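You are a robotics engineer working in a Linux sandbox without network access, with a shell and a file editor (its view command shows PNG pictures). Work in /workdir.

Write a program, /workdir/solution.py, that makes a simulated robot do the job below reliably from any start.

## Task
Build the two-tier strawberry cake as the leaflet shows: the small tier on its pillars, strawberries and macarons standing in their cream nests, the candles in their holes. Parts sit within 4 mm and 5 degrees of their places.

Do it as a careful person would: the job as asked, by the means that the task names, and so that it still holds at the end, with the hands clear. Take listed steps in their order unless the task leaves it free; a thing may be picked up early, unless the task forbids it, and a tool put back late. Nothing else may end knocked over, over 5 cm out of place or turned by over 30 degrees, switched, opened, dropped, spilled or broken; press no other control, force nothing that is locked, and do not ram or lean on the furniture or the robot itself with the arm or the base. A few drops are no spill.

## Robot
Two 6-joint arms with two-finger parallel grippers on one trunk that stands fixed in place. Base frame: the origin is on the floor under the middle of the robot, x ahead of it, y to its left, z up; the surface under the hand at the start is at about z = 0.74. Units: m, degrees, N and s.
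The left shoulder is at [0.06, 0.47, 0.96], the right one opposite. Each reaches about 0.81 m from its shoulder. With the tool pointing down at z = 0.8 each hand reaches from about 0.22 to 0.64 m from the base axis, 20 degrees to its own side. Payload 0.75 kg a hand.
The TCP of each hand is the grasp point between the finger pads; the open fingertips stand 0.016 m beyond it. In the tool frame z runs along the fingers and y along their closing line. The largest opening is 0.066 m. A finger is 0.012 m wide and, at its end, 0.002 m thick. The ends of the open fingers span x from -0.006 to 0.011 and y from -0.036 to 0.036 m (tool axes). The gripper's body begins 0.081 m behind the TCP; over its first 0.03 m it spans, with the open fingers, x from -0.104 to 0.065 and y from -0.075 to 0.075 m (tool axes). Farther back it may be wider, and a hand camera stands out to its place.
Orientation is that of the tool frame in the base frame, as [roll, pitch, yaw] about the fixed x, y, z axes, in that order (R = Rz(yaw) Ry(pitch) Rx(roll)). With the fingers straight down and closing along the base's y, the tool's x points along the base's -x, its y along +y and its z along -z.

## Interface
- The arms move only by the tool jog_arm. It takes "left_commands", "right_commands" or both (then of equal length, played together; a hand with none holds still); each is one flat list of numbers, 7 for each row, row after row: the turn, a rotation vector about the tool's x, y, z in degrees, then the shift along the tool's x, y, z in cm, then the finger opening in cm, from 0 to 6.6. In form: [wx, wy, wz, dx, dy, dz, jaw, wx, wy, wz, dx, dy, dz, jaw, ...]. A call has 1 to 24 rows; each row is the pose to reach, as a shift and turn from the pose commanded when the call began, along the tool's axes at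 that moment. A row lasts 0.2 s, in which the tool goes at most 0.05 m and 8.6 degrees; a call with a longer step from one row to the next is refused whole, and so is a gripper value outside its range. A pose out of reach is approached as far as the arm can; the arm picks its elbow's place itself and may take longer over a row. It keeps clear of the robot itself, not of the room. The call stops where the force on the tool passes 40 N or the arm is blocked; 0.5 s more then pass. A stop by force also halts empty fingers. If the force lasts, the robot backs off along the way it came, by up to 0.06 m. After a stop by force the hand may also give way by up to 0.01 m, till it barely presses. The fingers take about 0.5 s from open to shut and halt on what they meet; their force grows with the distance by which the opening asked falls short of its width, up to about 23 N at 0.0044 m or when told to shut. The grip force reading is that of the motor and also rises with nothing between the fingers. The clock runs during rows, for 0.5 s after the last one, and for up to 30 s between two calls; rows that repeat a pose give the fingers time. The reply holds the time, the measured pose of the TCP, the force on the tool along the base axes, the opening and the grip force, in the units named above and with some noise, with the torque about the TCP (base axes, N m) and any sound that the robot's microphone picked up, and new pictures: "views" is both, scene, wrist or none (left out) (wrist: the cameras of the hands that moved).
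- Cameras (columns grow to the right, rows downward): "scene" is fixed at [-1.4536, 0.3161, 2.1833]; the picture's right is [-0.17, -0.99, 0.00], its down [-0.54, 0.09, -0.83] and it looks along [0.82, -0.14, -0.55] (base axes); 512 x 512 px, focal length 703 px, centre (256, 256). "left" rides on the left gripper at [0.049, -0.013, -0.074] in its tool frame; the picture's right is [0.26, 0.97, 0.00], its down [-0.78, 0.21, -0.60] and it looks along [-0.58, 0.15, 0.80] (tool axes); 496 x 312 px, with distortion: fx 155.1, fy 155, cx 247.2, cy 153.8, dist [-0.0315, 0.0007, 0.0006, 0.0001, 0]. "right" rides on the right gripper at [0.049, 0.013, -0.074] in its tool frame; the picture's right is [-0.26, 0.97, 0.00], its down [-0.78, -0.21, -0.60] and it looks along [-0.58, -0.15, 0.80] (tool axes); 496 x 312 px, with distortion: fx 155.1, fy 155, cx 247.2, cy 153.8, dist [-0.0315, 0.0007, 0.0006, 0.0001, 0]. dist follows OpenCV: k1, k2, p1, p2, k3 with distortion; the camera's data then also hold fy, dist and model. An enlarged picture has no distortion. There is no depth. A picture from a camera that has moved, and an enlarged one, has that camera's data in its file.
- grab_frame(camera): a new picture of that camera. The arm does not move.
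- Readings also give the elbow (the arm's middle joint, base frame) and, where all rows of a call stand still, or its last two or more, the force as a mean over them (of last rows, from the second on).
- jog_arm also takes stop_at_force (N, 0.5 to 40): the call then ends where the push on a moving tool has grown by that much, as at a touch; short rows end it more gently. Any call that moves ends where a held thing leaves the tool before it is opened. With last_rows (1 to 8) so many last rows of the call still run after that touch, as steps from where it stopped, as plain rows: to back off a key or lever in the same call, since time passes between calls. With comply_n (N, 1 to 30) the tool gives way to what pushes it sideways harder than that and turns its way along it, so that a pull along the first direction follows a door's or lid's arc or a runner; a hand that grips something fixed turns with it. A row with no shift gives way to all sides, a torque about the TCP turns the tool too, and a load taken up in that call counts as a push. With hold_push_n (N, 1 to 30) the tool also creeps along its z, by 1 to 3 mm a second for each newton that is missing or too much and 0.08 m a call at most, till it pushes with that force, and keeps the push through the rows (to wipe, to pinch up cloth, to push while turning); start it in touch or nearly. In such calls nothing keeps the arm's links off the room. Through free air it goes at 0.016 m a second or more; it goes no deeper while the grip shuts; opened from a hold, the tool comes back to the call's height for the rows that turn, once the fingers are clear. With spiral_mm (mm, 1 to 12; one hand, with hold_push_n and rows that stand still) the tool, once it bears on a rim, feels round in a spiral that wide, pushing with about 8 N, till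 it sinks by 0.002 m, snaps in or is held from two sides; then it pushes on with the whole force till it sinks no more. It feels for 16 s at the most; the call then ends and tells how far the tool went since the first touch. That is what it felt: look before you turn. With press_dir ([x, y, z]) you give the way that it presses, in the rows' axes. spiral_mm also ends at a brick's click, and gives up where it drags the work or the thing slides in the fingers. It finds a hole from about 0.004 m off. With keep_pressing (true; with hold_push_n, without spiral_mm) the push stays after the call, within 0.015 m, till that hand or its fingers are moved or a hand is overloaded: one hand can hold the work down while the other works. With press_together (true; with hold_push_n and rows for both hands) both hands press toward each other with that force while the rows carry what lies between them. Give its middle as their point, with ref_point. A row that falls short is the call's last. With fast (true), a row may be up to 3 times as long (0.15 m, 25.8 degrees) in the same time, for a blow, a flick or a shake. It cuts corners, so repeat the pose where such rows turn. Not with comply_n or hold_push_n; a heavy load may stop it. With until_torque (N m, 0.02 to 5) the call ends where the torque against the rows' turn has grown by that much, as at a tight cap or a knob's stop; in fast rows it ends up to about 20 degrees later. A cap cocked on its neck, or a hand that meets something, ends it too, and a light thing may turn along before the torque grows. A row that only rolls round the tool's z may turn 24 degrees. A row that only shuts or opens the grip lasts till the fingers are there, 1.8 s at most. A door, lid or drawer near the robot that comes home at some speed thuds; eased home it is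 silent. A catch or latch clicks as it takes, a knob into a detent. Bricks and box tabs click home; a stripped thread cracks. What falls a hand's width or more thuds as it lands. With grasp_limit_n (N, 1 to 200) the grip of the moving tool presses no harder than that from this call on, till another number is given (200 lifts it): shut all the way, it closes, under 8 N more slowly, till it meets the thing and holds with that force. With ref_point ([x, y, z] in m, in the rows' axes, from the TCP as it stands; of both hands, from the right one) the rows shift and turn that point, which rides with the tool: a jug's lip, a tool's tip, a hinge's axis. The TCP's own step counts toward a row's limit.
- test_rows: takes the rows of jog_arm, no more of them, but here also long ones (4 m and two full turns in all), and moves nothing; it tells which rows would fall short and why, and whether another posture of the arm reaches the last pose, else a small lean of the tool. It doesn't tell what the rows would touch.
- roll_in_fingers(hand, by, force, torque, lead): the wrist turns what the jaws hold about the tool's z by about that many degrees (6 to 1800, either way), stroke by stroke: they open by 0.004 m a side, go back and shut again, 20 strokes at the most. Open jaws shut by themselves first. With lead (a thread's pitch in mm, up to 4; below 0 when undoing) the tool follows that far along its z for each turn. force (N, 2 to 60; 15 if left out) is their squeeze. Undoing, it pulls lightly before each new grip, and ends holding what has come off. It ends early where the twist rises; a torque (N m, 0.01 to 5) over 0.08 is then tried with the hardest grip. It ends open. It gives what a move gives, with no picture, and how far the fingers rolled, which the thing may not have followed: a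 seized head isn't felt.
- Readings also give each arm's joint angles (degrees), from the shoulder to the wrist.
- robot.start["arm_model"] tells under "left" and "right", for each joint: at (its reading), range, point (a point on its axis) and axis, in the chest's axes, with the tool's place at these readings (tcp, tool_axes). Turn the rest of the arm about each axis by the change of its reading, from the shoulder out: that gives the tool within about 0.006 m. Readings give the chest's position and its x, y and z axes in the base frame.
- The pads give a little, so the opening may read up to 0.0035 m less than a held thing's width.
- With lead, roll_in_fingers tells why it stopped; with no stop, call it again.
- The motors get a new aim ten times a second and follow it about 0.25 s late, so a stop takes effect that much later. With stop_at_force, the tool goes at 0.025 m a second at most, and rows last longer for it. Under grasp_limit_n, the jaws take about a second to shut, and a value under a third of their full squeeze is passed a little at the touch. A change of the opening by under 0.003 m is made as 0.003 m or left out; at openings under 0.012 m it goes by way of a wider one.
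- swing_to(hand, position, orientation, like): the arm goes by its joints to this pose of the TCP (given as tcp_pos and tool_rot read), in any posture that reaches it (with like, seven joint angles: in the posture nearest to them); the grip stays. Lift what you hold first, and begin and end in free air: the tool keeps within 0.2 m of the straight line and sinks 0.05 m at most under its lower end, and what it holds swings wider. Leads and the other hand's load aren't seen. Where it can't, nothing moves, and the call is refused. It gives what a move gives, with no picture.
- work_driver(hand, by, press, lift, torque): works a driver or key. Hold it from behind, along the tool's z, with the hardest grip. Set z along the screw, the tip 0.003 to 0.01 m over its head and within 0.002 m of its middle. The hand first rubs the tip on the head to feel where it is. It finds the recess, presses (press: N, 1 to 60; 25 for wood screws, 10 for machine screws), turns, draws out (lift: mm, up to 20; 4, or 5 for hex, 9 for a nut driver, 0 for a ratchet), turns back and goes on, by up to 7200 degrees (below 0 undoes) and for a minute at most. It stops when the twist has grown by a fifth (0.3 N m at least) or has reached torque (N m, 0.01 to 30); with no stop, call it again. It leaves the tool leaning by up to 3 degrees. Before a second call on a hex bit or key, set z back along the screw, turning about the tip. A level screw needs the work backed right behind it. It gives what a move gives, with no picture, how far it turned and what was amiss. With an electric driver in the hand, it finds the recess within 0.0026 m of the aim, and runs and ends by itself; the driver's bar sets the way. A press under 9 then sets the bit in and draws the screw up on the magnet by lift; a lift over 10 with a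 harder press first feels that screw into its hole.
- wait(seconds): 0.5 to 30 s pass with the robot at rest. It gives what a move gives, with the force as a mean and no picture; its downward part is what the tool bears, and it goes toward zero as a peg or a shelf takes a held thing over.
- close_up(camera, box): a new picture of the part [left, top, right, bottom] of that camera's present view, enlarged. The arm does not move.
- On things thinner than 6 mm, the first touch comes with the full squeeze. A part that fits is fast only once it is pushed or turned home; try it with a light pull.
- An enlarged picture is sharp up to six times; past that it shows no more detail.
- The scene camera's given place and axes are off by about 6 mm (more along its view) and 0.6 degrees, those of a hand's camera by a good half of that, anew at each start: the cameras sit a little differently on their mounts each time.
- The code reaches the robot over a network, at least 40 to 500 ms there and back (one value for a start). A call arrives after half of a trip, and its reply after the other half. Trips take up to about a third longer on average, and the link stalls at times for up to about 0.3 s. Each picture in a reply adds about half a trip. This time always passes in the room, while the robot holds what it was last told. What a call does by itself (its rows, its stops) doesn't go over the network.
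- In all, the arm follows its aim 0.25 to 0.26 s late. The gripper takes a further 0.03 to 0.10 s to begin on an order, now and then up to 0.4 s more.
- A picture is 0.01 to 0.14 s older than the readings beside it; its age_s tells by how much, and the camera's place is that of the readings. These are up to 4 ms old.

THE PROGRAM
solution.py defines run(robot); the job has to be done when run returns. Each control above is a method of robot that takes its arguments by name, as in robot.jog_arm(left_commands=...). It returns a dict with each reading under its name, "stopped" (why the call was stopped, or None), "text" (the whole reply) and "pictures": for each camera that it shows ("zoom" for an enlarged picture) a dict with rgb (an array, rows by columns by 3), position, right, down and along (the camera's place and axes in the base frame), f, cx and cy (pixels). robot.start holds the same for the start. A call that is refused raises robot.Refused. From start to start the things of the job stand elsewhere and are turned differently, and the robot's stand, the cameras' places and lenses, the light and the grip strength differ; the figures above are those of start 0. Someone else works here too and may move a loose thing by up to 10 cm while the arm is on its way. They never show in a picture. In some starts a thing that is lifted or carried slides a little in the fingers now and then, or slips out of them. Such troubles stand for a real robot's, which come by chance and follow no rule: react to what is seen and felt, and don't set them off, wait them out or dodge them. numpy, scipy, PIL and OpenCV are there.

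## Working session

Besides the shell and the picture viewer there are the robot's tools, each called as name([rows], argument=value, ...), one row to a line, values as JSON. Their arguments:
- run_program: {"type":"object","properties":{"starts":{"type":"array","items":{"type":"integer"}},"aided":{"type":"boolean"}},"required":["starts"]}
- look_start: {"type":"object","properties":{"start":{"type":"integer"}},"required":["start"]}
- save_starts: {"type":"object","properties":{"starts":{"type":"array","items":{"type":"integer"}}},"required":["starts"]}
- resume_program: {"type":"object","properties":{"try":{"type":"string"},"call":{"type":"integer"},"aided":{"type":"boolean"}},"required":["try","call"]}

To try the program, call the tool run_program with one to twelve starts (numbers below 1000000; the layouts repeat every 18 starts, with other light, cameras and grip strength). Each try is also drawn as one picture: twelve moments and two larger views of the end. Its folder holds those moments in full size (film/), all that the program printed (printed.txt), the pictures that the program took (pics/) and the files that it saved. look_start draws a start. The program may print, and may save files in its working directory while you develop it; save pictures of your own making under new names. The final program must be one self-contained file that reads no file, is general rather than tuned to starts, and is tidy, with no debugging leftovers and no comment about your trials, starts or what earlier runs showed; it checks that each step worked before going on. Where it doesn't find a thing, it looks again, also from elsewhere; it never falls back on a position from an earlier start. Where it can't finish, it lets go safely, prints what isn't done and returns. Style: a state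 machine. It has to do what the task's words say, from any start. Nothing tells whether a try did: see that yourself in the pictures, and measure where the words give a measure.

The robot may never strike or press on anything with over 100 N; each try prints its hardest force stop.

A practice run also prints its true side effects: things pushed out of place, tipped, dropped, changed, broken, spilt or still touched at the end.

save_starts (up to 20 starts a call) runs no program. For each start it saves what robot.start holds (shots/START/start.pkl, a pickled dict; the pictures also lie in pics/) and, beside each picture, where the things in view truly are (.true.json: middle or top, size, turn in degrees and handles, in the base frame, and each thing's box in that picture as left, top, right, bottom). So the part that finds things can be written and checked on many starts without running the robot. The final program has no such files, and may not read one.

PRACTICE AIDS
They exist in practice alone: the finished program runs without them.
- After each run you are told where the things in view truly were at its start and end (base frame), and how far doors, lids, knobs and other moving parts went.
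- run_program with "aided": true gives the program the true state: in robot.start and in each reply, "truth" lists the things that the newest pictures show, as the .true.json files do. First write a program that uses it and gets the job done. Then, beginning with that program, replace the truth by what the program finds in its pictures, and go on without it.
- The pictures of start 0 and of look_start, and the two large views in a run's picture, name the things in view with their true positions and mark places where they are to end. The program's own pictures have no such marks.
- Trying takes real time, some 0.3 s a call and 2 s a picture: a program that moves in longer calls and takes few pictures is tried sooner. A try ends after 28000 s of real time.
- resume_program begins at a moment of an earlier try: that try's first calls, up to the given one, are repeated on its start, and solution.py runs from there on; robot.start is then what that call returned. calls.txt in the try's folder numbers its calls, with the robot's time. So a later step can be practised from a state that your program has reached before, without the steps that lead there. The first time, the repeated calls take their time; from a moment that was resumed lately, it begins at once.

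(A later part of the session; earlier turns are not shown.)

```bash
cd /workdir; cat src/70_*.py src/80_*.py
```

```text
# ---------------------------------------------------------------------------
# Choosing the arm, the grip and the way for a part
# ---------------------------------------------------------------------------

PAD = 0.003 * X         # the middle of the fingers' ends, in the tool frame
SPARE = 0.013           # how much wider than a part the fingers open beside it
STAND_OFF = 0.05
HOVER = 0.014
REGRIP = 4              # what it costs to set a part down on its way


class Grips:
    """Ways to hold a shape: poses of the tool in its frame, with the widths held and what speaks against each."""

    def __init__(self, shape, *kinds):
        self.turns = shape.turns
        self.tool, self.width, self.cost = (np.concatenate(column) for column in zip(*kinds))

    def plain(self, limit):
        """The tool poses, widths and costs of the grips that cost less than a limit, from all sides."""
        keep, turns = self.cost < limit, self.turns[::2]
        return ((turns[:, None] @ self.tool[keep]).reshape(-1, 4, 4), np.tile(self.width[keep], len(turns)),
                np.tile(self.cost[keep], len(turns)))


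def side_grips(shape, heights, tilts, depths, cost=0):
    """The fingers close across the part's axis. The first height and the first depth are the best."""
    height, tilt, roll, depth = combinations(np.array(heights) * MM, tilts, (0, 180), np.array(depths) * MM)
    tool = shift(np.outer(height, Z)) @ turn(1, 180 - tilt) @ turn(2, roll) @ shift(-np.outer(depth, Z) - PAD)
    cost += np.abs(height / MM - heights[0]) / 15 + np.abs(depth / MM - depths[0]) / 6 + ((tilt - 35) / 50) ** 2
    return tool, 2 * shape.radius_at(height), cost


def face_grips(depths):
    side, depth = combinations((90, -90), np.array(depths) * MM)
    return turn(0, side) @ shift(-np.outer(depth, Z) - PAD), np.full(len(side), 0.02), np.abs(depth / MM - depths[0]) / 6


def handle_grips():
    """The fingers close on the edges of a handle; the hand leans outward, best with its camera over the tier."""
    side, lean, roll = combinations((0, 180), np.arange(0, 68, 7.5), (0, 180))
    tool = turn(2, side) @ shift([0.08125, 0, -0.035]) @ turn(1, 180 + lean) @ turn(2, roll) @ shift(-0.002 * Z - PAD)
    return tool, np.full(len(side), 0.028), roll / 120 + np.abs(lean - 45) / 60


GRIPS = {shape: Grips(shape, *kinds) for shape, *kinds in [
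    (SMALL_TIER, handle_grips()),
    (PILLAR, side_grips(PILLAR, (88, 96), np.arange(15, 125, 7.5), (6, 12))),
    (STRAWBERRY, side_grips(STRAWBERRY, (16, 19), np.arange(0, 125, 7.5), (10, 12))),
    (MACARON, face_grips((9, 11, 13)), side_grips(MACARON, (0,), np.arange(20, 161, 10), (11,), cost=4)),
    (CANDLE, side_grips(CANDLE, (38, 50), np.arange(15, 125, 7.5), (7, 13)))]}


def way_back(tool):
    """The direction in which the open hand comes and goes: between backward and upward, along the fingers' faces."""
    back, across = Z - axis_of(tool), tool[..., :3, 1]
    return unit(back - across * np.sum(back * across, -1, keepdims=True))


def awkwardness(q):
    return (np.maximum(40 - q[..., 2], 0) / 7 + np.maximum(28 - q[..., 4], 0) / 9
            + (q[..., 3] / 100) ** 2 + (q[..., 5] / 160) ** 4)


def stance_costs(world, arm, part, tools, widths, rise, ignore=()):
    """What speaks against each tool pose at a part: the open hand must come and go, the shut one rise and sink."""
    back, beside = way_back(tools), widths + SPARE
    moves = [(0 * back, beside), (0.016 * back, beside), (0.033 * back, beside),
             (STAND_OFF * back, beside + SPARE), (rise / 2 * Z + 0 * back, widths), (rise * Z + 0 * back, widths)]
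    q = np.array([arm.solve(shift(step) @ tools) for step, _ in moves])
    good = np.flatnonzero(np.all(arm.within_limits(q) & (np.abs(q - q[0]).max(-1) < 45), 0))
    gaps, loose_gaps = np.full((2, len(tools)), -1.0)
    gaps[good] = loose_gaps[good] = FAR
    for k, (_, openings) in enumerate(moves):
        spheres = body_spheres(arm, q[k, good], openings[good])
        gaps[good] = np.minimum(gaps[good], world.clearance(spheres, ignore=(part, *ignore)))
        if k < 4:
            gaps[good] = np.minimum(gaps[good], (part.distance(spheres[..., :3]) - spheres[..., 3]).min(-1) + MM)
        loose_gaps[good] = np.minimum(loose_gaps[good], world.clutter_clearance(spheres))
        good = good[(gaps[good] > MM) & (loose_gaps[good] > 0)]
    costs = np.full(len(tools), np.inf)
    costs[good] = (awkwardness(q[:, good]).max(0) + np.maximum(6 - gaps[good] / MM, 0) ** 2 / 4
                   + np.maximum(2 - loose_gaps[good] / 0.01, 0) ** 2)
    return costs


def best_stances(world, arm, part, rise, ignore=()):
    """For each grip: the least cost around the part's axis, and that tool pose in the part's frame."""
    grips, turns = GRIPS[part.shape], part.shape.turns
    local = turns[:, None] @ grips.tool
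    costs = stance_costs(world, arm, part, (part.pose @ local).reshape(-1, 4, 4), np.tile(grips.width, len(turns)),
                         rise, ignore).reshape(len(turns), -1)
    return costs.min(0), local[costs.argmin(0), np.arange(len(grips.tool))]


def rise_from(part):
    """How far a part must rise to come free."""
    return HOVER + (part.seat.depth if part.seat else 0.018 if part.at_home and part.shape.rack else 0.007)


class Move:
    """One arm takes a part to a seat."""

    def __init__(self, cost, arm, part, seat, part_pose, pick, place, width):
        self.cost, self.arm, self.part, self.seat = cost, arm, part, seat
        self.part_pose, self.pick, self.place, self.width = part_pose, pick, place, width
        self.goal = None                        # the tool's pose as it lets go
        tool = part_pose @ pick
        self.postures = arm.solve(shift(np.outer([STAND_OFF, 0], way_back(tool))) @ tool)       # before and at the part


def table_stages(world, part):
    """Free spots on the table, near a part and before the robot, with each way in which the part can rest there."""
    points = lattice((0.26, -0.44, TABLE + 0.004), (0.62, 0.44, TABLE + 0.004), 0.02).reshape(-1, 3)
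    gaps = [thing.distance(points) for thing in world.things if thing is not part]
    room = np.minimum(np.min(gaps + [world.clutter_clearance(as_spheres(points[:, None]))], 0), 0.09)
    wishes = part.middle[:2], (0.33, 0), (0.4, 0.25), (0.4, -0.25)
    spots = dict.fromkeys(np.argmax(room - 0.25 * norm(points[:, :2] - wish)) for wish in wishes)
    return [Seat(part.shape, None, shift([*points[k, :2], TABLE]) @ rest, 0) for k in spots for rest in part.shape.rests
            if room[k] > part.shape.size]


class Planner:
    """Plans moves in the world as it is now. It shuns the stances that have failed before."""

    def __init__(self, world):
        self.world, self.known = world, {}

    def stances(self, arm, part, T, rise):
        key = arm, T.tobytes(), rise, norm(part.middle - place_of(T)) < 0.2 and part
            costs, local = best_stances(self.world, arm, Thing(part.shape, T), rise, ignore=(part,))
            self.known[key] = costs + 3 * self.world.bad_luck(T @ local), local

    def direct(self, part, seat, source=None):
        """The best move of a part to a seat, from where it is or from another seat; None if there is none."""
        shape, starts, best = part.shape, [source.pose if source else part.pose], None
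        if shape.flips:
            starts.append(starts[0] @ shift(2 * shape.middle) @ turn(0, 180))
        for arm, start in product(self.world.arms, starts):
            place_costs, places = self.stances(arm, part, seat.pose, seat.depth + HOVER)
            if np.isfinite(place_costs).any():
                pick_costs, picks = self.stances(arm, part, start, source.depth + HOVER if source else rise_from(part))
                costs = GRIPS[shape].cost + pick_costs + place_costs
                k = np.argmin(costs)
                if costs[k] < cost_of(best):
                    best = Move(costs[k], arm, part, seat, start, picks[k], places[k], GRIPS[shape].width[k])
        return best

    def staged(self, part, seat, stages):
        """The first move of the best way to a seat that leads over one or two stages, with the cost of the whole way."""
        last = {stage: cost_of(self.direct(part, seat, stage)) for stage in stages}
        good = sorted((stage for stage in stages if last[stage] < np.inf), key=last.get)[:8]
        moves = [move for move in (self.direct(part, stage) for stage in stages if stage is not part.seat) if move]
        for move in moves:
            detours = [cost_of(self.direct(part, stage, move.seat)) + REGRIP + last[stage] for stage in good]
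            move.cost += REGRIP + min([last[move.seat], *detours])
        return min((move for move in moves if move.cost < np.inf), key=cost_of, default=None)


def cost_of(plan):
    return plan.cost if plan else np.inf


def plan_filling(planner, seat, loose, handed_on, other_seats):
    """The next move toward filling a seat. Parts on the cake or in the way of the tiers are used up first."""
    cake = planner.world.cake

    def best(moves):
        return min(filter(None, moves), default=None, key=lambda move: (
            move.cost - 20 * max(0.35 - norm(move.part.middle[:2] - [0.35, cake.middle[1] - 0.05]), 0)
            - 8 * (cake.distance(move.part.middle) < 0.05)))

    moves = [planner.direct(part, seat) for part in loose + handed_on]
    for move in filter(None, moves[len(loose):]):
        move.cost += REGRIP
    move = best(moves)
    for stages in (lambda part: other_seats, lambda part: other_seats + table_stages(planner.world, part)):
        if cost_of(move) > 2 * REGRIP and not (move and move.part in handed_on):
            move = best([move, *(planner.staged(part, seat, stages(part)) for part in loose)])
    return move
# ---------------------------------------------------------------------------
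# Taking a part, and setting it into its seat under the eyes of both hands
# ---------------------------------------------------------------------------

SQUEEZE = {STRAWBERRY: 4, MACARON: 4, CANDLE: 6, PILLAR: 9, SMALL_TIER: 5}     # N
EMPTY = 0.003           # shut fingers with less than this between them hold nothing


def come_near(world, move):
    """Bring the open hand before a part, and measure the part once more from there."""
    arm, part, fits = move.arm, move.part, []
    world.travel(arm, move.postures[0], min(move.width + 2 * SPARE, OPEN))
    while len(fits) < 2 and not any(fit.support > 0.7 for fit in fits):
        view = world.masked(world.look(arm, part.middle, part.shape.size + 0.012), part, part.seat and part.seat.tier)
        fits.append(Fit(part.shape, move.part_pose, [view], (2, 2, 1, 0.7, 0.7, 1.5), reach=5, floor=floor_of(part)))
        note('near', fits[-1], move.part_pose)
    fit = max(fits, key=lambda fit: fit.support)
    if fit.support < 0.45 or fit.moved > 0.008:
        raise Astray(part)
    move.part_pose = fit.pose


def floor_of(part):
    """The height below which a part is hidden in its seat or rack."""
    if part.seat:
        return part.seat.entry[2] + MM
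    return TABLE + part.shape.rack.top if part.at_home and part.shape.rack else 0


def close_on(move):
    arm, part, goal = move.arm, move.part, move.part_pose @ move.pick
    back = way_back(goal)
    before = shift(0.028 * back) @ goal
    arm.jaw = move.width + SPARE
    for within in (1.0, 0.7, 0.6):
        arm.glide(before)
        arm.settle(before, -back, PAD, within * MM)
        arm.advance(-back * (arm.miss(goal, PAD) @ -back))
        miss = arm.miss(goal, PAD) @ goal[:3, :3]
        note('take', miss / MM)
        if np.all(np.abs(miss) < np.array([3, 2, 3.5]) * MM):
            break
    arm.set_jaw(0, SQUEEZE[part.shape])
    note('width', arm.width, move.width)
    if not -0.006 < arm.width - move.width < 0.004 or arm.width < EMPTY:
        raise Astray(part)


def withdraw(arm, tool):
    arm.load = 0.0
    arm.set_jaw(min(arm.width + SPARE + 0.002, OPEN))
    retreat(arm, tool)


def retreat(arm, tool):
    """Take the open fingers away from about that pose."""
    backward = np.array([way_back(tool), -axis_of(tool), Z])
    goals = shift(np.vstack([STAND_OFF * backward, STAND_OFF / 2 * backward]) + max(-arm.miss(tool)[2], 0) / 2 * Z) @ tool
    for goal in goals[arm.within_limits(arm.solve(goals), slack=2)][:1]:
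        arm.glide(goal)


def grip_of(move):
    """The pose of a part in the hand that has just shut on it."""
    grip = invert(move.arm.tool) @ move.part_pose
    return shift(-Y * place_of(grip @ move.pick)) @ grip


def lift(move):
    arm, part = move.arm, move.part
    rise, arm.held, arm.grip = rise_from(part), part, grip_of(move)
    unseat(part)
    part.at_home = False
    arm.glide(shift((rise + 0.004) * Z) @ arm.tool, speed=0.03)
    check_hold(move)


def check_hold(move):
    if move.arm.width < max(move.width - 0.009, EMPTY):
        raise Trouble(f'the {move.part.shape.name} has slipped in the {move.arm.name} hand')


def measure_grip(world, arm, tool, views, tier):
    """Fit the held part, which may have slid or swung in the plane of the fingers' faces."""
    part = arm.held
    part.pose = tool @ arm.grip
    views = [world.masked(view, part, tier) for view in views]

    def fit_from(slide):
        frame = tool @ nudge(slide)
        return Fit(part.shape, frame @ arm.grip, views, (3, 0.8, 3, 2, 3, 1.2), reach=4, slop=(0.3, 0.1), frame=frame)

    fit = fit_from(np.zeros(6))
    if fit.support < 0.65:
        x, z, swing = combinations((-6, 0, 6), (-6, 0, 6), (-24, -12, 0, 12, 24))
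        other = max((fit_from(slide) for slide in np.column_stack([x, 0 * x, z, 0 * x, swing, 0 * x])),
                    key=lambda fit: fit.support)
        fit = other if other.support > fit.support + 0.1 else fit
    note('grip', fit, part.pose, tool)
    if fit.support < 0.45 or fit.matched[-1] < 10:
        raise Trouble(f'the {part.shape.name} cannot be made out in the {arm.name} hand')
    part.pose, arm.grip = fit.pose, invert(tool) @ fit.pose


def placing(world, arm, seat, near, insist=0.5):
    """The tool pose that puts the part, as it is held now, into a seat, and its cost; best like the pose near."""
    tools = seat.pose @ turn(2, np.arange(0, 360, 1.5)) @ invert(arm.grip)
    costs = insist * norm(as_nudge(invert(near) @ tools)[:, 3:]) + stance_costs(
        world, arm, Thing(seat.shape, seat.pose), tools, np.full(len(tools), arm.width), seat.depth + HOVER, (arm.held,))
    return tools[np.argmin(costs)], costs.min()


def aim_at_seat(world, move, near):
    goal, cost = placing(world, move.arm, move.seat, near)
    if cost == np.inf:
        raise Trouble(f'the {move.part.shape.name} cannot be set down there as it is held')
    return goal


def divert(world, move):
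    """Send a held part to the place on the table, or the free seat like its own, where it is easiest to set down."""
    arm, options = move.arm, []
    nests = [seat for seat in world.seats if seat.shape is move.part.shape and seat.tier is move.seat.tier
             and not seat.part and seat is not move.seat]
    for stage in table_stages(world, move.part) + nests:
        options.append((*placing(world, arm, stage, arm.tool, insist=0.02), stage))
    tool, cost, stage = min(options, key=lambda option: option[1], default=(None, np.inf, None))
    if cost == np.inf:
        raise Trouble(f'there is no place to set the {move.part.shape.name} down')
    move.seat, move.place, move.width = stage, invert(stage.pose) @ tool, arm.width


def bring_over(world, move):
    """Take the held part over its seat; returns the arm's postures there."""
    arm, seat = move.arm, move.seat
    move.goal = aim_at_seat(world, move, seat.pose @ move.place)
    steps = np.array([(seat.depth + HOVER) * Z, 0 * Z, STAND_OFF * way_back(move.goal)])
    postures = arm.solve(shift(steps) @ move.goal)
    above = arm.solve(shift(steps[0] + 0.015 * Z) @ move.goal)
    world.make_way(arm, postures)
    world.travel(arm, above if arm.within_limits(above) else postures[0])
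    check_hold(move)
    arm.held.pose = arm.tool @ arm.grip
    return postures


def post_observer(world, arm, seat, postures):
    """Put the other hand's camera where it sees the seat from the side, across the view of the working hand."""
    other, points = world.other(arm), seat.entry + np.outer([0.008, 0.012 + 0.5 * seat.shape.top], Z)
    own = unit(place_of(arm.forward(postures[0]) @ arm.mount) - points[0])
    hand = body_spheres(arm, postures[:1], arm.width)[0]
    before = unit(place_of(other.tool @ other.mount) - points[0])

    def cost(q, side):
        return (np.abs(side @ own) + np.abs(side[:, 2] - 0.45) + norm(q - other.q) / 500 + awkwardness(q) / 10
                + seat.setbacks * 0.3 * (angle_between(side, before) < 20))

    def allowed(q, sight):
        free = (norm(sight[:, :14, None] - hand[:, :3]) - hand[:, 3]).min((1, 2)) > 0.004
        return free & world.apart(other, q, postures)

    world.post(other, points, (0.16, 0.3), cost, lowest=12, ignore=(arm.held, seat.tier), allowed=allowed)


def line_up(world, move):
    """Bring the part's foot over the seat, measuring anew after each move."""
    arm, seat, part = move.arm, move.seat, move.part
    for attempt in range(7):
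        part.pose = arm.tool @ arm.grip
        views = [anchored_view(world, camera, seat, part) for camera in (arm, world.other(arm))]
        tool = views[0].camera @ invert(arm.mount)
        measure_grip(world, arm, tool, views, seat.tier)
        error = arm.tool @ invert(tool)
        move.goal = error @ aim_at_seat(world, move, invert(error) @ move.goal)
        foot = apply(invert(move.goal) @ error, [seat.entry - seat.depth * Z])[0]
        miss = arm.miss(move.goal, foot)
        lean = angle_between(axis_of(part.pose), axis_of(seat.pose))
        note('line', miss / MM, lean)
        if norm(miss[:2]) < (0.8 + 0.15 * attempt) * MM and lean < 1.5 + 0.3 * attempt and arm.is_primed(-Z):
            return
        hover = shift((seat.depth + 0.008) * Z) @ move.goal
        if norm(miss[:2]) > 0.003 or abs(miss[2] + seat.depth + 0.008) > 0.004:
            arm.glide(hover)
        arm.settle(hover, point=foot, within=0.6 * MM)
        check_hold(move)
    raise Trouble(f'the {part.shape.name} could not be lined up with its seat')


def lower(move):
    """Sink the part, in short steps while it enters, so that it never presses hard on a rim."""
    arm, seat, short = move.arm, move.seat, 0
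    for _ in range(12):
        left = -arm.miss(move.goal)[2]
        inside = seat.depth - left
        if left < 0.0012 or short > 0.004 and inside > 0.003:
            return
        if short > 0.004:
            raise Trouble(f'the {seat.shape.name} does not go into its seat')
        step = min(left + 0.0007, max(-inside, 0) + (0.016 if inside > 0.008 else 0.0055))
        short = max(short, 0) + arm.advance(-step * Z)
        note('lower', step / MM, short / MM, arm.miss(move.goal) / MM)


def set_on_table(move):
    move.arm.glide(shift(0.012 * Z) @ move.goal)
    move.arm.glide(shift(0.001 * Z) @ move.goal, speed=0.02)


def let_go(move):
    arm, part, seat = move.arm, move.part, move.seat
    part.pose, arm.held = seat.pose, None
    part.measured = bool(seat.tier)
    if seat.tier:
        part.seat, seat.part = seat, part
    withdraw(arm, move.goal)


def raise_clear(world, arm):
    """Lift what a hand holds out of whatever it is in."""
    if world.clearance(body_spheres(arm, arm.q), ignore=(arm.held,)) < 0.006:
        arm.glide(shift(0.025 * Z) @ arm.tool, speed=0.03)


def back_off(world, arm):
    """Take an empty hand away from whatever it is at."""
    if arm.jaw == 0 or world.clearance(body_spheres(arm, arm.q)) < 0.012:
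        withdraw(arm, arm.tool)


def put_down(world, arm):
    """Lower what a hand still holds onto a free spot of the table, however it is held, and let go."""
    if arm.held:
        spots = [place_of(stage.pose) for stage in table_stages(world, arm.held)]
        foot = apply(arm.tool @ arm.grip, arm.held.shape.skin)[:, 2].min()
        tools = shift(np.reshape(spots, (-1, 3)) - [*place_of(arm.tool)[:2], foot - 0.005]) @ arm.tool
        q = arm.solve(shift(0.04 * Z) @ tools)
        for posture, tool in zip(q[arm.within_limits(q)][:1], tools[arm.within_limits(q)]):
            world.travel(arm, posture)
            arm.glide(tool)
        arm.held = None
```

```bash
cd /workdir; cat src/85_*.py
```

```text
# ---------------------------------------------------------------------------
# Moving the tiers: the small one by its handles, the large one by its pillars
# ---------------------------------------------------------------------------

SMALL_TIER_MASS = 0.24
LEEWAY = 0.042          # how far from where it stood the large tier is left


class Haul:
    """One hand or both move a tier through some poses; to a seat, or along the table."""

    def __init__(self, tier, way, holds):
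        self.tier, self.way, self.holds = tier, way, holds
        self.cost = sum(hold.cost for hold in holds)
        self.seat = None
        self.aim = way[0]                       # the pose that the hands are told to give the tier
        self.tools = {}                         # each tool's pose in the tier's frame

    def lead(self, *aims, speed=0.04, learn=0.0):
        way = passing([self.aim, *aims], speed)
        follow({arm: arm.joints_along(way @ tool) for arm, tool in self.tools.items()}, learn=learn)
        self.aim = aims[-1]
        for hold in self.holds:
            check_hold(hold)

    def felt(self, corrections=np.eye(4)):
        """The tier's pose as the hands' poses tell it."""
        now, own = corrections @ [arm.tool for arm in self.tools], np.array(list(self.tools.values()))
        if len(own) == 1:
            return now[0] @ invert(own[0])
        now, own = (frame_along(ends[1] - ends[0], ends.mean(0)) for ends in (place_of(now), place_of(own)))
        return now @ invert(own)


def passing(way, speed):
    """The poses of the rows that lead through some poses."""
    return np.concatenate([blend(a, b, soft_shares(a, b, speed)) for a, b in zip(way, way[1:])])


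def holds_on(world, arm, tier, part, way):
    """The best few ways in which a hand can hold a part of a tier all along a way."""
    picks, widths, costs = GRIPS[part.shape].plain(np.inf if part is tier else 0.3)
    local = invert(tier.pose) @ part.pose @ picks
    q = arm.solve(passing(way, 0.2)[:, None] @ local)
    costs = np.where(arm.within_limits(q).all(0) & (np.abs(np.diff(q, axis=0)).max((0, 2)) < 15),
                     costs + awkwardness(q).max(0) + 2 * world.bad_luck(way[0] @ local), np.inf)
    for end in (way[0], way[-1]):
        good = np.isfinite(costs)
        with world.supposing(tier, end):
            costs[good] += stance_costs(world, arm, part, end @ local[good], widths[good], 0) / 2
    best = np.argsort(costs)[:min(np.isfinite(costs).sum(), 12)]
    spheres = body_spheres(arm, q[::3, best], widths[best])
    gaps = np.minimum(world.clearance(spheres, ignore=world.stack(tier)), world.clutter_clearance(spheres)).min(0)
    return [Move(costs[k], arm, part, None, part.pose, picks[k], picks[k], widths[k]) for k in best[gaps > 0.003]]


def plan_haul(world, tier, way, arms):
    """The best holds for one hand or both; None if there are none."""
    parts = [tier] if tier is world.small_tier else [thing for thing in world.parts(PILLAR) if thing.seat]
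    choices = []
    for arm in arms:
        choices.append([hold for part in parts for hold in holds_on(world, arm, tier, part, way)])
        if not choices[-1]:
            return None
    for holds in sorted(product(*choices), key=lambda holds: sum(hold.cost for hold in holds)):
        if len(holds) == 1 or fit_together(*holds):
            return Haul(tier, way, holds)


def fit_together(one, other):
    if norm(place_of(one.part_pose @ one.pick) - place_of(other.part_pose @ other.pick)) < 0.08:
        return False
    these, those = (body_spheres(hold.arm, hold.postures, hold.width + SPARE) for hold in (one, other))
    return spheres_apart(these, those.reshape(-1, 4)).min() > 0.025


def sliding_gap(world, tier, path):
    """How near a tier comes to other things as it slides along a path."""
    rim = as_spheres(apply(path, tier.shape.rim))
    rim[..., 2] = TABLE + 0.02
    gaps = [thing.distance(rim[..., :3] - low * Z).min(-1) for thing in world.things for low in (0, 0.014)
            if thing not in world.stack(tier)]
    return np.min(gaps + [world.clutter_clearance(rim) + 0.01], 0)


def slides_freely(world, tier, way):
    gaps = sliding_gap(world, tier, passing(way, 0.1))
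    return gaps.min() > min(gaps[0] - MM, 0.008) and gaps[-1] > min(gaps[0], 0.012) - MM


def strain(world, seats, cakes):
    """For poses of the large tier: how hard the worst of some seats on it is to reach with a plain, steep grip."""
    worst = np.zeros(len(cakes))
    for seat in seats:
        both = seat.shape is SMALL_TIER
        tools = seat.local @ GRIPS[seat.shape].plain(1 if both else 0.1)[0]
        tools = cakes[:, None] @ tools[angle_between(axis_of(tools), -Z) < (35 if both else 50)]
        costs = []
        for arm in world.arms:
            q = arm.solve(shift(np.outer([0, 0.04], Z))[:, None, None] @ tools)
            costs.append(np.where(arm.within_limits(q), awkwardness(q), 20).max(0).min(1))
        worst = np.maximum(worst, np.max(costs, 0) if both else np.min(costs, 0))
    return worst


def plan_shift(world, seats, limit):
    """Both hands slide the large tier, to within a limit of where it stood, so that they can reach some seats on it."""
    cake = world.cake
    offsets = lattice((-0.12, -0.06, 0), (0.04, 0.06, 0), 0.01).reshape(-1, 3)
    goals = shift(world.cake_origin + offsets[norm(offsets) <= limit] - place_of(cake.pose)) @ cake.pose
    astray = norm(place_of(cake.pose) - world.cake_origin) > limit + 0.005
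    gains = (strain(world, seats, shift(0.003 * X) @ cake.pose[None]) + 30 * astray
             - strain(world, seats, shift(0.008 * X) @ goals) - norm(place_of(goals) - place_of(cake.pose)) / 0.07 - 1)
    for goal in goals[np.argsort(-gains)[:min(np.sum(gains > 0), 60)]]:
        haul = slides_freely(world, cake, [cake.pose, goal]) and plan_haul(world, cake, [cake.pose, goal], world.arms)
        if haul:
            return haul


def carrying_way(start, seat):
    high = max(place_of(start)[2], place_of(seat.pose)[2] + seat.depth) + 0.022
    return [start, *(shift((high - place_of(T)[2]) * Z) @ T for T in (start, seat.pose)), seat.pose]


def plan_carry(world, seat):
    haul = plan_haul(world, world.small_tier, carrying_way(world.small_tier.pose, seat), world.arms)
    if haul:
        haul.seat = seat
    return haul


def plan_slide(world, seat):
    """One hand slides the small tier to where both can take it to its seat."""
    tier, left, right = world.small_tier, *world.arms
    x, y, yaw = combinations(np.arange(0.25, 0.5, 0.015), np.arange(-0.34, 0.3, 0.02), np.arange(-60, 61, 15))
    goals = shift(np.column_stack([x, y, 0 * x + place_of(tier.pose)[2]])) @ turn(2, heading(seat.pose[:3, 0]) + yaw)
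    reach = np.max([norm(apply(goals, [0.16 * X, -0.16 * X]) - arm.shoulder).min(1) for arm in world.arms], 0)
    gaps, steps = sliding_gap(world, tier, goals), place_of(goals) - place_of(tier.pose)
    past_cake = world.cake.distance(tier.middle + np.multiply.outer(np.linspace(0, 1, 8), steps)).min(0) < 0.03
    costs = (norm(steps) + past_cake + 5 * np.maximum(reach - 0.6, 0) + np.abs(yaw) / 1000 + 3 * np.maximum(0.03 - gaps, 0)
             + world.random.uniform(0, 0.03, len(x)) + np.where(gaps > 0.012, 0, np.inf))
    best = None
    for goal in goals[np.argsort(costs)[:min(np.isfinite(costs).sum(), 60)]]:
        with world.supposing(tier, goal):
            carry = plan_carry(world, seat)
        if carry and (best is None or carry.cost < best.cost):
            slide = find_slide(world, tier, goal)
            if slide:
                slide.cost = slide.cost / 2 + carry.cost
                best = slide if best is None or slide.cost < best.cost else best
        if best and best.cost < 6:
            break
    return best


def find_slide(world, tier, goal):
    """Straight to a goal while turning either way round, else by a detour."""
    start, arm = tier.pose, nearest_arm(world, tier.middle)
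    angle = heading((goal @ invert(start))[:3, 0])
    for attempt in range(60):
        detour = np.append(world.random.normal(0, min(attempt // 2, 12) / 250, 2), 0)
        share = world.random.uniform(0, 1) if attempt > 1 else 0.5
        whole = angle - 360 * np.sign(angle) * (attempt % 2 and abs(angle) > 130)
        middle = shift((place_of(goal) - place_of(start)) / 2 + detour) @ start @ turn(2, np.clip(share * whole, -170, 170))
        way = [start, middle, goal]
        haul = slides_freely(world, tier, way) and plan_haul(world, tier, way, [arm])
        if haul:
            return haul


def plan_small_tier(world, seat, fussy):
    """Carry the small tier to its seat, or slide it first. If it can't face as the leaflet shows, it faces backward."""
    for _ in range(2):
        carry = plan_carry(world, seat)
        slide = cost_of(carry) > fussy and not world.small_tier.seat and plan_slide(world, seat)
        if carry or slide:
            return min(carry, slide, key=cost_of)
        seat.local = seat.local @ turn(2, 180)


def plan_room(world, seat):
    """Slide the large tier so that the hands find room to bring the small one."""
    cake = world.cake
    for offset in LEEWAY * circle(8)[[0, 1, 7, 2, 6, 3, 5, 4]]:
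        goal = shift(world.cake_origin + offset - place_of(cake.pose)) @ cake.pose
        if strain(world, [seat], goal[None])[0] < 5 and slides_freely(world, cake, [cake.pose, goal]):
            with world.supposing(cake, goal):
                helps = plan_small_tier(world, seat, np.inf)
            haul = helps and plan_haul(world, cake, [cake.pose, goal], world.arms)
            if haul:
                return haul


def take_tier(world, haul):
    for arm in world.arms:
        world.travel(arm, PARK)
    for hold in haul.holds:
        come_near(world, hold)
    for hold in haul.holds:
        close_on(hold)
        haul.tools[hold.arm] = invert(grip_of(hold) @ invert(hold.part.pose) @ haul.tier.pose)
    haul.aim = haul.felt()


def slide_tier(world, haul):
    """The small tier is eased up a little. The large one drags, so each leg of its way makes up for the last one's lag."""
    if haul.tier is world.small_tier:
        for goal in haul.way[1:]:
            haul.lead(shift(MM * Z) @ goal)
    else:
        for goal in blend(*haul.way, np.array([0.35, 0.7, 1])):
            lag = as_nudge(invert(haul.felt()) @ haul.aim) * [1, 1, 0, 0, 0, 1]
            haul.lead(goal @ nudge(np.clip(lag, -10, 10)))


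def carry_tier(haul, goal):
    """Up, across and down to a goal."""
    unseat(haul.tier)
    for arm in haul.tools:
        arm.load = SMALL_TIER_MASS / 2
    for T in (haul.aim, goal):
        haul.lead(shift((place_of(haul.way[1]) - place_of(T)) * Z) @ T, speed=0.06, learn=0.3)
    haul.lead(goal, learn=0.4)


def sight_hands(world, haul):
    """The corrections of the hands' poses that their views of the large tier call for."""
    haul.tier.pose = haul.felt()
    for arm in haul.tools:
        try:
            yield anchor(world, arm, world.cake, place_of(arm.tool) - 0.06 * Z)
        except Astray:
            yield np.eye(4)


def line_up_tier(haul, hover, corrections):
    """Come straight down to a pose over the pillars again and again, till both hands are there."""
    for attempt in range(5):
        felt = haul.felt(corrections)
        miss = as_nudge(invert(hover) @ felt)
        note('tier line', miss)
        if attempt and np.all(np.abs(miss) < np.array([0.6, 0.6, 1.5, 9, 0.7, 0.6]) * (1 + attempt / 4)):
            return
        haul.lead(*shift([[-0.008, 0, 0.013], [0, 0, 0.013], [0, 0, 0]]) @ hover @ invert(felt) @ haul.aim)


def seat_tier(world, haul):
    """Set the mouths of the sockets lightly on the pillars; they take the tier in as the fingers let go."""
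    seat, corrections, drift = haul.seat, np.array(list(sight_hands(world, haul))), np.zeros(3)
    for attempt in range(4):
        line_up_tier(haul, shift((seat.depth + 0.007) * Z - drift) @ seat.pose, corrections)
        hover = haul.aim
        haul.lead(shift(-0.006 * Z) @ hover)
        miss = (place_of(haul.felt(corrections)) - place_of(seat.pose)) * [1, 1, 0]
        note('tier down', drift / MM, (place_of(haul.felt(corrections)) - place_of(seat.pose)) / MM)
        if norm(miss) < (1.1 + 0.3 * attempt) * MM or attempt == 3:
            break
        drift += 0.7 * miss
        haul.lead(hover)
    haul.tier.seat = seat


def leave_tier(world, haul):
    felt = haul.felt()
    level = shift([*place_of(felt)[:2], place_of(haul.way[0])[2]]) @ turn(2, heading(felt[:3, 0]))
    world.move(haul.tier, haul.tier.seat.pose if haul.tier.seat else level)
    for arm in haul.tools:
        arm.load = 0.0
    send({arm: [arm.resting_aim()] * 2 for arm in haul.tools})
    for arm in haul.tools:
        arm.jaw = arm.width + SPARE
    send({arm: [arm.aim] * 5 for arm in haul.tools})
    for arm in haul.tools:
        retreat(arm, arm.tool)
    haul.tools = {}
```

```bash
cd /workdir; cat src/90_*.py; cat dev/devtools.py
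```

```text
# ---------------------------------------------------------------------------
# The state machine
# ---------------------------------------------------------------------------

MOST_STATES = 600
MOST_TROUBLES = 45
MOST_MOVES = 8          # for one seat
MOST_HAULS = 12


def leaflet(cake, small_tier):
    """The seats of each step, in the leaflet's order."""
    on_edge = shift(MACARON.radius * Z) @ turn(1, 90)
    return [[Seat(PILLAR, cake, hole @ shift(-0.05 * Z), 0.05) for hole in HOLES],
            [Seat(STRAWBERRY, cake, nest, NEST_HEIGHT) for nest in ROUND_NESTS],
            [Seat(MACARON, cake, nest @ on_edge, NEST_HEIGHT) for nest in SQUARE_NESTS],
            [Seat(SMALL_TIER, cake, shift(0.105 * Z) @ turn(2, -90), 0.01)],
            [Seat(STRAWBERRY, small_tier, np.eye(4), NEST_HEIGHT)],
            [Seat(CANDLE, small_tier, hole, -CANDLE.foot) for hole in CANDLE_HOLES]]


class Builder:
    """Each state is a method that does one thing and returns the next state. Trouble leads to 'recover'."""

    def __init__(self, robot):
        self.world = World(robot)
        self.steps = []
        self.move = self.haul = None            # what the hands are at
        self.trouble = None
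        self.spots = []                         # where to look for missing parts, the likeliest first
        self.doubts = set()                     # tiers that must be measured anew
        self.inspected = True                   # nothing has happened to the cake since it was last looked over
        self.counts = Counter()

    def run(self):
        state = self.calibrate
        while state:
            try:
                note('STATE', self, state.__name__)
                state = state()
            except (Trouble, self.world.arms[0].robot.Refused) as trouble:
                print(f'{state.__name__}: {trouble}')
                note('TROUBLE', state.__name__, trouble)
                self.trouble = trouble
                self.count('troubles')
                state = self.recover
            if state and (self.count('states') > MOST_STATES or self.counts['troubles'] > MOST_TROUBLES):
                state = self.finish

    def count(self, what):
        self.counts[what] += 1
        return self.counts[what]

    # Getting to know the table

    def calibrate(self):
        world = self.world
        world.cake = Thing(LARGE_TIER, calibrate(world))
        world.cake_origin = place_of(world.cake.pose)
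        world.things.append(world.cake)
        return self.survey

    def survey(self):
        world = self.world
        views = survey(world, veer=70 * (self.count('surveys') - 1))
        self.steps = self.steps or leaflet(world.cake, world.small_tier)
        world.seats = sum(self.steps, [])
        for shape in PARTS:
            for part in find_parts(world, shape, views, *BENCH, world.missing(shape)):
                add_part(world, part)
        self.spots = [np.mean([part.middle for part in world.parts(shape)], 0) for shape in PARTS
                      if 0 < world.missing(shape) < shape.count and shape.rack]
        return self.choose

    def search(self):
        """Look for missing parts where they were last, then all over the table, then survey it anew."""
        world = self.world
        if not self.spots:
            sweep = self.count('sweeps')
            if sweep > 4:
                print('parts are missing')
                return self.finish
            if sweep % 2:
                return self.survey
            self.spots = list(lattice((0.3, -0.44, TABLE), (0.68, 0.44, TABLE), 0.18).reshape(-1, 3))
        seek_parts(world, [shape for shape in PARTS if world.missing(shape)], self.spots.pop(0), 0.13)
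        return self.choose

    def lose(self, part):
        """A part is not where it was: it will be sought round there."""
        self.world.forget(part)
        spot = np.append(part.middle[:2], TABLE + 0.02)
        self.spots = [spot, spot, *(spot + 0.13 * circle(4))]

    def examine(self):
        part = self.move.part
        self.move = None
        self.lose(part)
        for found in seek_parts(self.world, [part.shape], part.middle, 0.025):
            found.measured = True
            return self.choose
        self.world.phantoms.append(part.middle)
        return self.choose

    def locate(self):
        """Measure the tiers that are in doubt."""
        world, tier = self.world, self.world.small_tier
        if world.cake in self.doubts:
            moved = locate_cake(world)
            world.cake_origin = world.cake_origin + moved * (norm(moved) > 0.02)
            self.doubts.remove(world.cake)
        if tier in self.doubts:
            if tier.seat:
                check_seat(world, tier, [])
            else:
                locate_small_tier(world)
            self.doubts.remove(tier)
        return self.carry if self.move else self.choose

    def inspect(self):
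        inspect_cake(self.world)
        self.inspected = True
        return self.choose

    # Deciding what to do next

    def choose(self):
        world = self.world
        self.move = self.haul = None
        if self.doubts:
            return self.locate
        if any(world.missing(shape) for shape in PARTS):
            return self.search
        step = next((step for step in self.steps if not all(seat.part for seat in step)), None)
        if step and step[0].shape is SMALL_TIER:
            return self.choose_haul
        if step:
            return self.choose_move(step)
        return self.finish if self.inspected else self.inspect

    def choose_move(self, step):
        world, shape = self.world, step[0].shape
        loose = [part for part in world.parts(shape) if not (part.seat and part.seat.part is part)]
        supplier = nearest_arm(world, np.mean([part.middle for part in loose], 0))
        step = sorted(step, key=lambda seat: -norm(place_of(seat.pose) - supplier.shoulder))
        free = [seat for seat in step if not seat.part]
        shiftable = shape is not PILLAR and not world.small_tier.seat and self.counts['hauls'] < MOST_HAULS
        if shiftable and strain(world, free, world.cake.pose[None])[0] > 2:
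            self.haul = plan_shift(world, free, np.inf)
            if self.haul:
                return self.take_tier
        planner = Planner(world)
        for seat in free:
            handed_on = [later.part for later in step[step.index(seat):] if later.part]
            self.move = plan_filling(planner, seat, loose, handed_on, [other for other in free if other is not seat])
            if self.move and self.counts[seat] < MOST_MOVES:
                self.counts[seat] += self.move.part.measured
                return self.reach if self.move.part.measured else self.examine
        self.move = None
        return self.dead_end(f'no way to set a {shape.name} into its seat')

    def choose_haul(self):
        world, seat = self.world, self.steps[3][0]
        if self.counts['hauls'] >= MOST_HAULS:
            return self.dead_end('the small tier could not be set on its pillars')
        self.haul = not world.small_tier.seat and self.counts['hauls'] < MOST_HAULS / 2 and plan_shift(world, [seat], LEEWAY)
        if not self.haul and not self.inspected:
            return self.inspect
        self.haul = self.haul or plan_small_tier(world, seat, 6 + 2 * self.counts['hauls']) or plan_room(world, seat)
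        return self.take_tier if self.haul else self.dead_end('no way to bring the small tier')

    def dead_end(self, reason):
        """Look at everything anew before giving up."""
        print(reason)
        if self.count('dead ends') > 3:
            return self.finish
        for part in [part for shape in PARTS for part in self.world.parts(shape) if not part.seat]:
            self.world.forget(part)
        self.doubts = {self.world.cake, self.world.small_tier}
        return self.survey

    # One part

    def reach(self):
        self.world.make_way(self.move.arm, self.move.postures)
        come_near(self.world, self.move)
        return self.grasp

    def grasp(self):
        close_on(self.move)
        lift(self.move)
        return self.carry

    def carry(self):
        move = self.move
        postures = bring_over(self.world, move)
        if not move.seat.tier:
            set_on_table(move)
            return self.release
        post_observer(self.world, move.arm, move.seat, postures)
        return self.insert

    def insert(self):
        self.inspected = False
        line_up(self.world, self.move)
        lower(self.move)
        return self.release

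    def release(self):
        let_go(self.move)
        return self.check if self.move.seat.tier else self.choose

    def check(self):
        world, move = self.world, self.move
        if not check_seat(world, move.part, [anchored_view(world, arm, move.seat, move.part) for arm in world.arms]):
            print(f'a {move.part.shape.name} does not sit well')
            world.failures.append(move.goal)
        return self.choose

    # A tier

    def take_tier(self):
        self.count('hauls')
        take_tier(self.world, self.haul)
        self.inspected = self.inspected and self.haul.tier is not self.world.cake and not self.haul.seat
        return self.carry_tier if self.haul.seat else self.slide_tier

    def slide_tier(self):
        slide_tier(self.world, self.haul)
        return self.leave_tier

    def carry_tier(self):
        carry_tier(self.haul, shift((self.haul.seat.depth + 0.009) * Z) @ self.haul.seat.pose)
        seat_tier(self.world, self.haul)
        return self.leave_tier

    def return_tier(self):
        """Set the small tier back where it was taken."""
        self.haul.holds, self.haul.aim = [], self.haul.felt()
        carry_tier(self.haul, self.haul.way[0])
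        return self.leave_tier

    def leave_tier(self):
        haul, self.haul = self.haul, None
        self.doubts |= {haul.tier, self.world.cake} if haul.seat else {haul.tier}
        leave_tier(self.world, haul)
        return self.choose

    # When something went wrong, and the end

    def recover(self):
        world, move, haul = self.world, self.move, self.haul
        astray = getattr(self.trouble, 'thing', None)
        self.trouble = None
        if not self.steps:
            return self.survey if world.cake else self.calibrate
        if astray in (world.cake, world.small_tier):
            self.doubts |= {astray, world.cake} if astray.seat else {astray}
        if haul:
            self.doubts |= {haul.tier}
            world.failures += [hold.part_pose @ hold.pick for hold in haul.holds]
            if haul.seat and len(haul.tools) == 2 and self.count(haul) < 3 and any(arm.width > EMPTY for arm in world.arms):
                return self.return_tier
            if len(haul.tools) >= len(haul.holds):
                return self.leave_tier
            self.haul = None
        if move and move.arm.held:
            return self.recover_held
        self.move = None
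        if move and not astray:
            world.failures.append(move.goal if move.goal is not None else move.part_pose @ move.pick)
        if astray is world.small_tier and astray.seat and self.count('small tier astray') > 2:
            unseat(astray)
        if astray and isinstance(astray.shape, Part) and not (haul and astray.seat):
            self.lose(astray)
        for arm in world.arms:
            back_off(world, arm)
        return self.choose

    def recover_held(self):
        """Try the same seat again, then set the part down elsewhere. If it has dropped, it will be sought."""
        world, move = self.world, self.move
        arm, part = move.arm, move.part
        arm.set_jaw(0)
        part.pose = arm.tool @ arm.grip
        if arm.width < EMPTY:
            print(f'a {part.shape.name} has dropped')
            arm.held, self.move, self.inspected = None, None, False
            self.lose(part)
            back_off(world, arm)
            return self.choose
        move.width = arm.width
        setbacks = self.count(move)
        move.seat.setbacks += 1
        if setbacks > 6:
            return self.finish
        raise_clear(world, arm)
        if setbacks > 2:
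            world.failures.append(move.seat.pose @ move.place)
            divert(world, move)
        return self.locate if self.doubts else self.carry

    def finish(self):
        """Let go of everything, take the hands clear and tell what is left undone."""
        for arm in self.world.arms:
            for action in (put_down, back_off, lambda world, arm: world.travel(arm, PARK)):
                try:
                    action(self.world, arm)
                except (Trouble, arm.robot.Refused) as trouble:
                    print(f'finish: {trouble}')
        undone = Counter(seat.shape.name for seat in self.world.seats if not seat.part)
        if undone or not self.steps or not self.inspected:
            print('Not done:', ', '.join(f'{count} x {name}' for name, count in undone.items()) or 'the cake is unchecked')
        else:
            print('The cake is built.')


def run(robot):
    Builder(robot).run()
import pickle, time, traceback, io, os, glob
np.set_printoptions(precision=1,suppress=True,linewidth=200)
LOG=open('dbg.txt','w'); PK=open('log.pkl','wb'); RB=None; RESUME=None; STOP=None; SAVED={}
def dbg(*a): print(*a,file=LOG,flush=True)
def keep(*x): pickle.dump(x,PK); PK.flush()
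def pack(v):
    if id(v.rgb) not in SAVED: SAVED.clear(); SAVED[id(v.rgb)]=(v.rgb,cv2.imencode('.jpg',np.uint8(np.clip(v.rgb*150,0,255)),[cv2.IMWRITE_JPEG_QUALITY,98,cv2.IMWRITE_JPEG_SAMPLING_FACTOR,cv2.IMWRITE_JPEG_SAMPLING_FACTOR_444])[1])
    return dict(rgb=SAVED[id(v.rgb)][1],clear=cv2.imencode('.png',v.clear)[1],f=v.f,centre=v.centre,camera=v.camera)
def mm(p): return '(%d,%d,%d)'%tuple(np.round(np.asarray(p)*1000))
def D(T): return '(%d,%d,%d°)'%(T[0,3]*1000,T[1,3]*1000,heading(T[:3,0]))
def true_error(w,part):
    T=truth(RB.truth,'small' if part.shape is SMALL_TIER else part.shape.name); tier=part.seat.tier
    c=truth(RB.truth,'large' if tier is w.cake else 'small')
    if T and c:
        base=np.array(c[0]['centre'])+(.035 if tier is w.cake else .027)*Z
        want=base+apply(part.seat.pose,[part.shape.middle])[0]-place_of(tier.pose)
        t=min(T,key=lambda t:norm(t['centre']-want)); dbg('   TRUE',(t['centre']-want)*1000,t.get('tilt'),(t['yaw']-c[0]['yaw']+45)%90-45 if part.shape is SMALL_TIER else '')
def note(what,*a):
    n=RB.calls if RB else 0
    if what=='STATE':
        b,name=a; w=b.world; m=b.move; h=b.haul; t=RB.last.get('time_s')
        if name=='choose':
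            checkpoint(b,str(n))
            if STOP and STOP(b): raise SystemExit
            if m and m.part.seat and m.part in w.things: true_error(w,m.part)
        elif name=='reach': dbg(f'MOVE [{n}] t{t:.0f}',m.part.shape.name,m.arm.name,'c%.1f'%m.cost,mm(m.part.middle),'->',mm(m.seat.entry),'tilt %d/%d'%(angle_between(axis_of(m.part_pose@m.pick),-Z),angle_between(axis_of(m.seat.pose@m.place),-Z)),'' if m.seat.tier else 'STAGE')
        elif name=='take_tier': dbg(f'HAUL [{n}] t{t:.0f}',h.tier.shape.name,'c%.1f'%h.cost,*[D(T) for T in h.way],'seat' if h.seat else '',[(x.arm.name,round(angle_between(axis_of(x.part_pose@x.pick),-Z))) for x in h.holds])
        elif name not in('grasp','carry','insert','release','check','slide_tier','carry_tier','leave_tier'): dbg(f'>{name} [{n}] t{t:.0f}')
        if name=='finish':
            for p in w.things:
                if p.seat and RB.truth: true_error(w,p)
    elif what=='views': keep('views',n,[pack(v) for v in a[0]])
    elif what=='found':
        p=a[0]; T=truth(RB.truth0+list(RB.truth),p.shape.name); dbg(f' [{n}] found',p.shape.name,mm(p.middle),'home' if p.at_home else 'tilt %d'%angle_between(axis_of(p.pose),Z),'err %d'%(min(norm(t['centre']-p.middle) for t in T)*1000) if T else '')
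    elif what=='TROUBLE': dbg(f'TROUBLE [{n}]',*a,[f'{f.name}' for f in traceback.extract_tb(a[1].__traceback__)][1:])
    elif a and isinstance(a[0],Fit):
        f=a[0]; fr=a[2] if len(a)>2 else shift(apply(a[1],[f.shape.middle])[0]); d=as_nudge(invert(fr)@f.pose@invert(a[1])@fr)
        dbg(f' [{n}]',what,'sup %.2f'%f.support,f.shown.astype(int),f.matched.astype(int),d.round(1))
        keep('fit',n,what,f.shape.name,f.pose,a[1],[pack(v) for v in f.views])
    else: dbg(f' [{n}]',what,*[np.round(x,4) if isinstance(x,float) else x for x in a if not(isinstance(x,np.ndarray) and x.ndim>1)])
_fi=Fit.__init__
def _init(s,shape,guess,views,*a,**k): _fi(s,shape,guess,views,*a,**k); s.shape=shape; s.views=views
Fit.__init__=_init
class Rec:
    def __init__(s,robot):
        s.r=robot; s.T={}; s.start=robot.start; s.Refused=robot.Refused; s.last=robot.start; s.calls=0; s.truth=[]; s.truth0=list(robot.start.get('truth',[]))
    def __getattr__(s,n):
        def f(**k):
            t=time.time(); s.calls+=1; r=getattr(s.r,n)(**k); s.T[n]=s.T.get(n,0)+np.array([1,time.time()-t])
            keep('call',s.calls,n,k,{x:y for x,y in r.items() if x!='pictures'})
            if 'time_s' in r: s.last=r
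            if r.get('truth'): s.truth=r['truth']
            if r.get('stopped') or any(x in r['text'].lower() for x in ('thud','click','crack','heard','sound')): dbg('   !!',s.calls,n,r.get('stopped'),[l for l in r['text'].split('\n') if any(x in l.lower() for x in ('thud','click','crack','heard','sound'))])
            return r
        return f
def _ids():
    G=globals(); ids={id(v):k for k,v in G.items() if isinstance(v,(Solid,Block,Rec)) or (isinstance(v,type) and v.__module__==Arm.__module__)}
    ids.update({id(p.rack):k+'.rack' for k,p in G.items() if isinstance(p,Part) and p.rack}); return ids
def checkpoint(obj,name):
    ids=_ids(); import gzip
    class P(pickle.Pickler):
        def persistent_id(s,o): return ids.get(id(o))
    tr,obj.trouble=obj.trouble,None
    with gzip.open(f'cp_{name}.pkl','wb',1) as f: P(f).dump((RB.calls,obj))
    obj.trouble=tr
def restore(path):
    import gzip
    class U(pickle.Unpickler):
        def persistent_load(s,k): return eval(k,globals())
    RB.calls,obj=U((gzip.open if open(path,'rb').read(2)==b'\x1f\x8b' else open)(path,'rb')).load(); return obj
def truth(r,name): return [t for t in r if name in t['name']]
def run(robot):
    global RB
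    RB=rb=Rec(robot); t0=time.time()
    try:
        if robot.start['time_s']>5:
            b=RESUME(rb) if callable(RESUME) else next(restore(p) for p,t in RESUME if abs(t-robot.start['time_s'])<.6)
            cal=Builder.calibrate; Builder.calibrate=lambda s:setattr(Builder,'calibrate',cal) or s.choose
        else: b=Builder(rb)
        b.run()
    except SystemExit: pass
    except Exception: dbg(traceback.format_exc()); print(traceback.format_exc()[-200:])
    dbg('real',round(time.time()-t0),'cpu',round(time.process_time()),'sim',rb.last.get('time_s'),rb.T); LOG.close()
```

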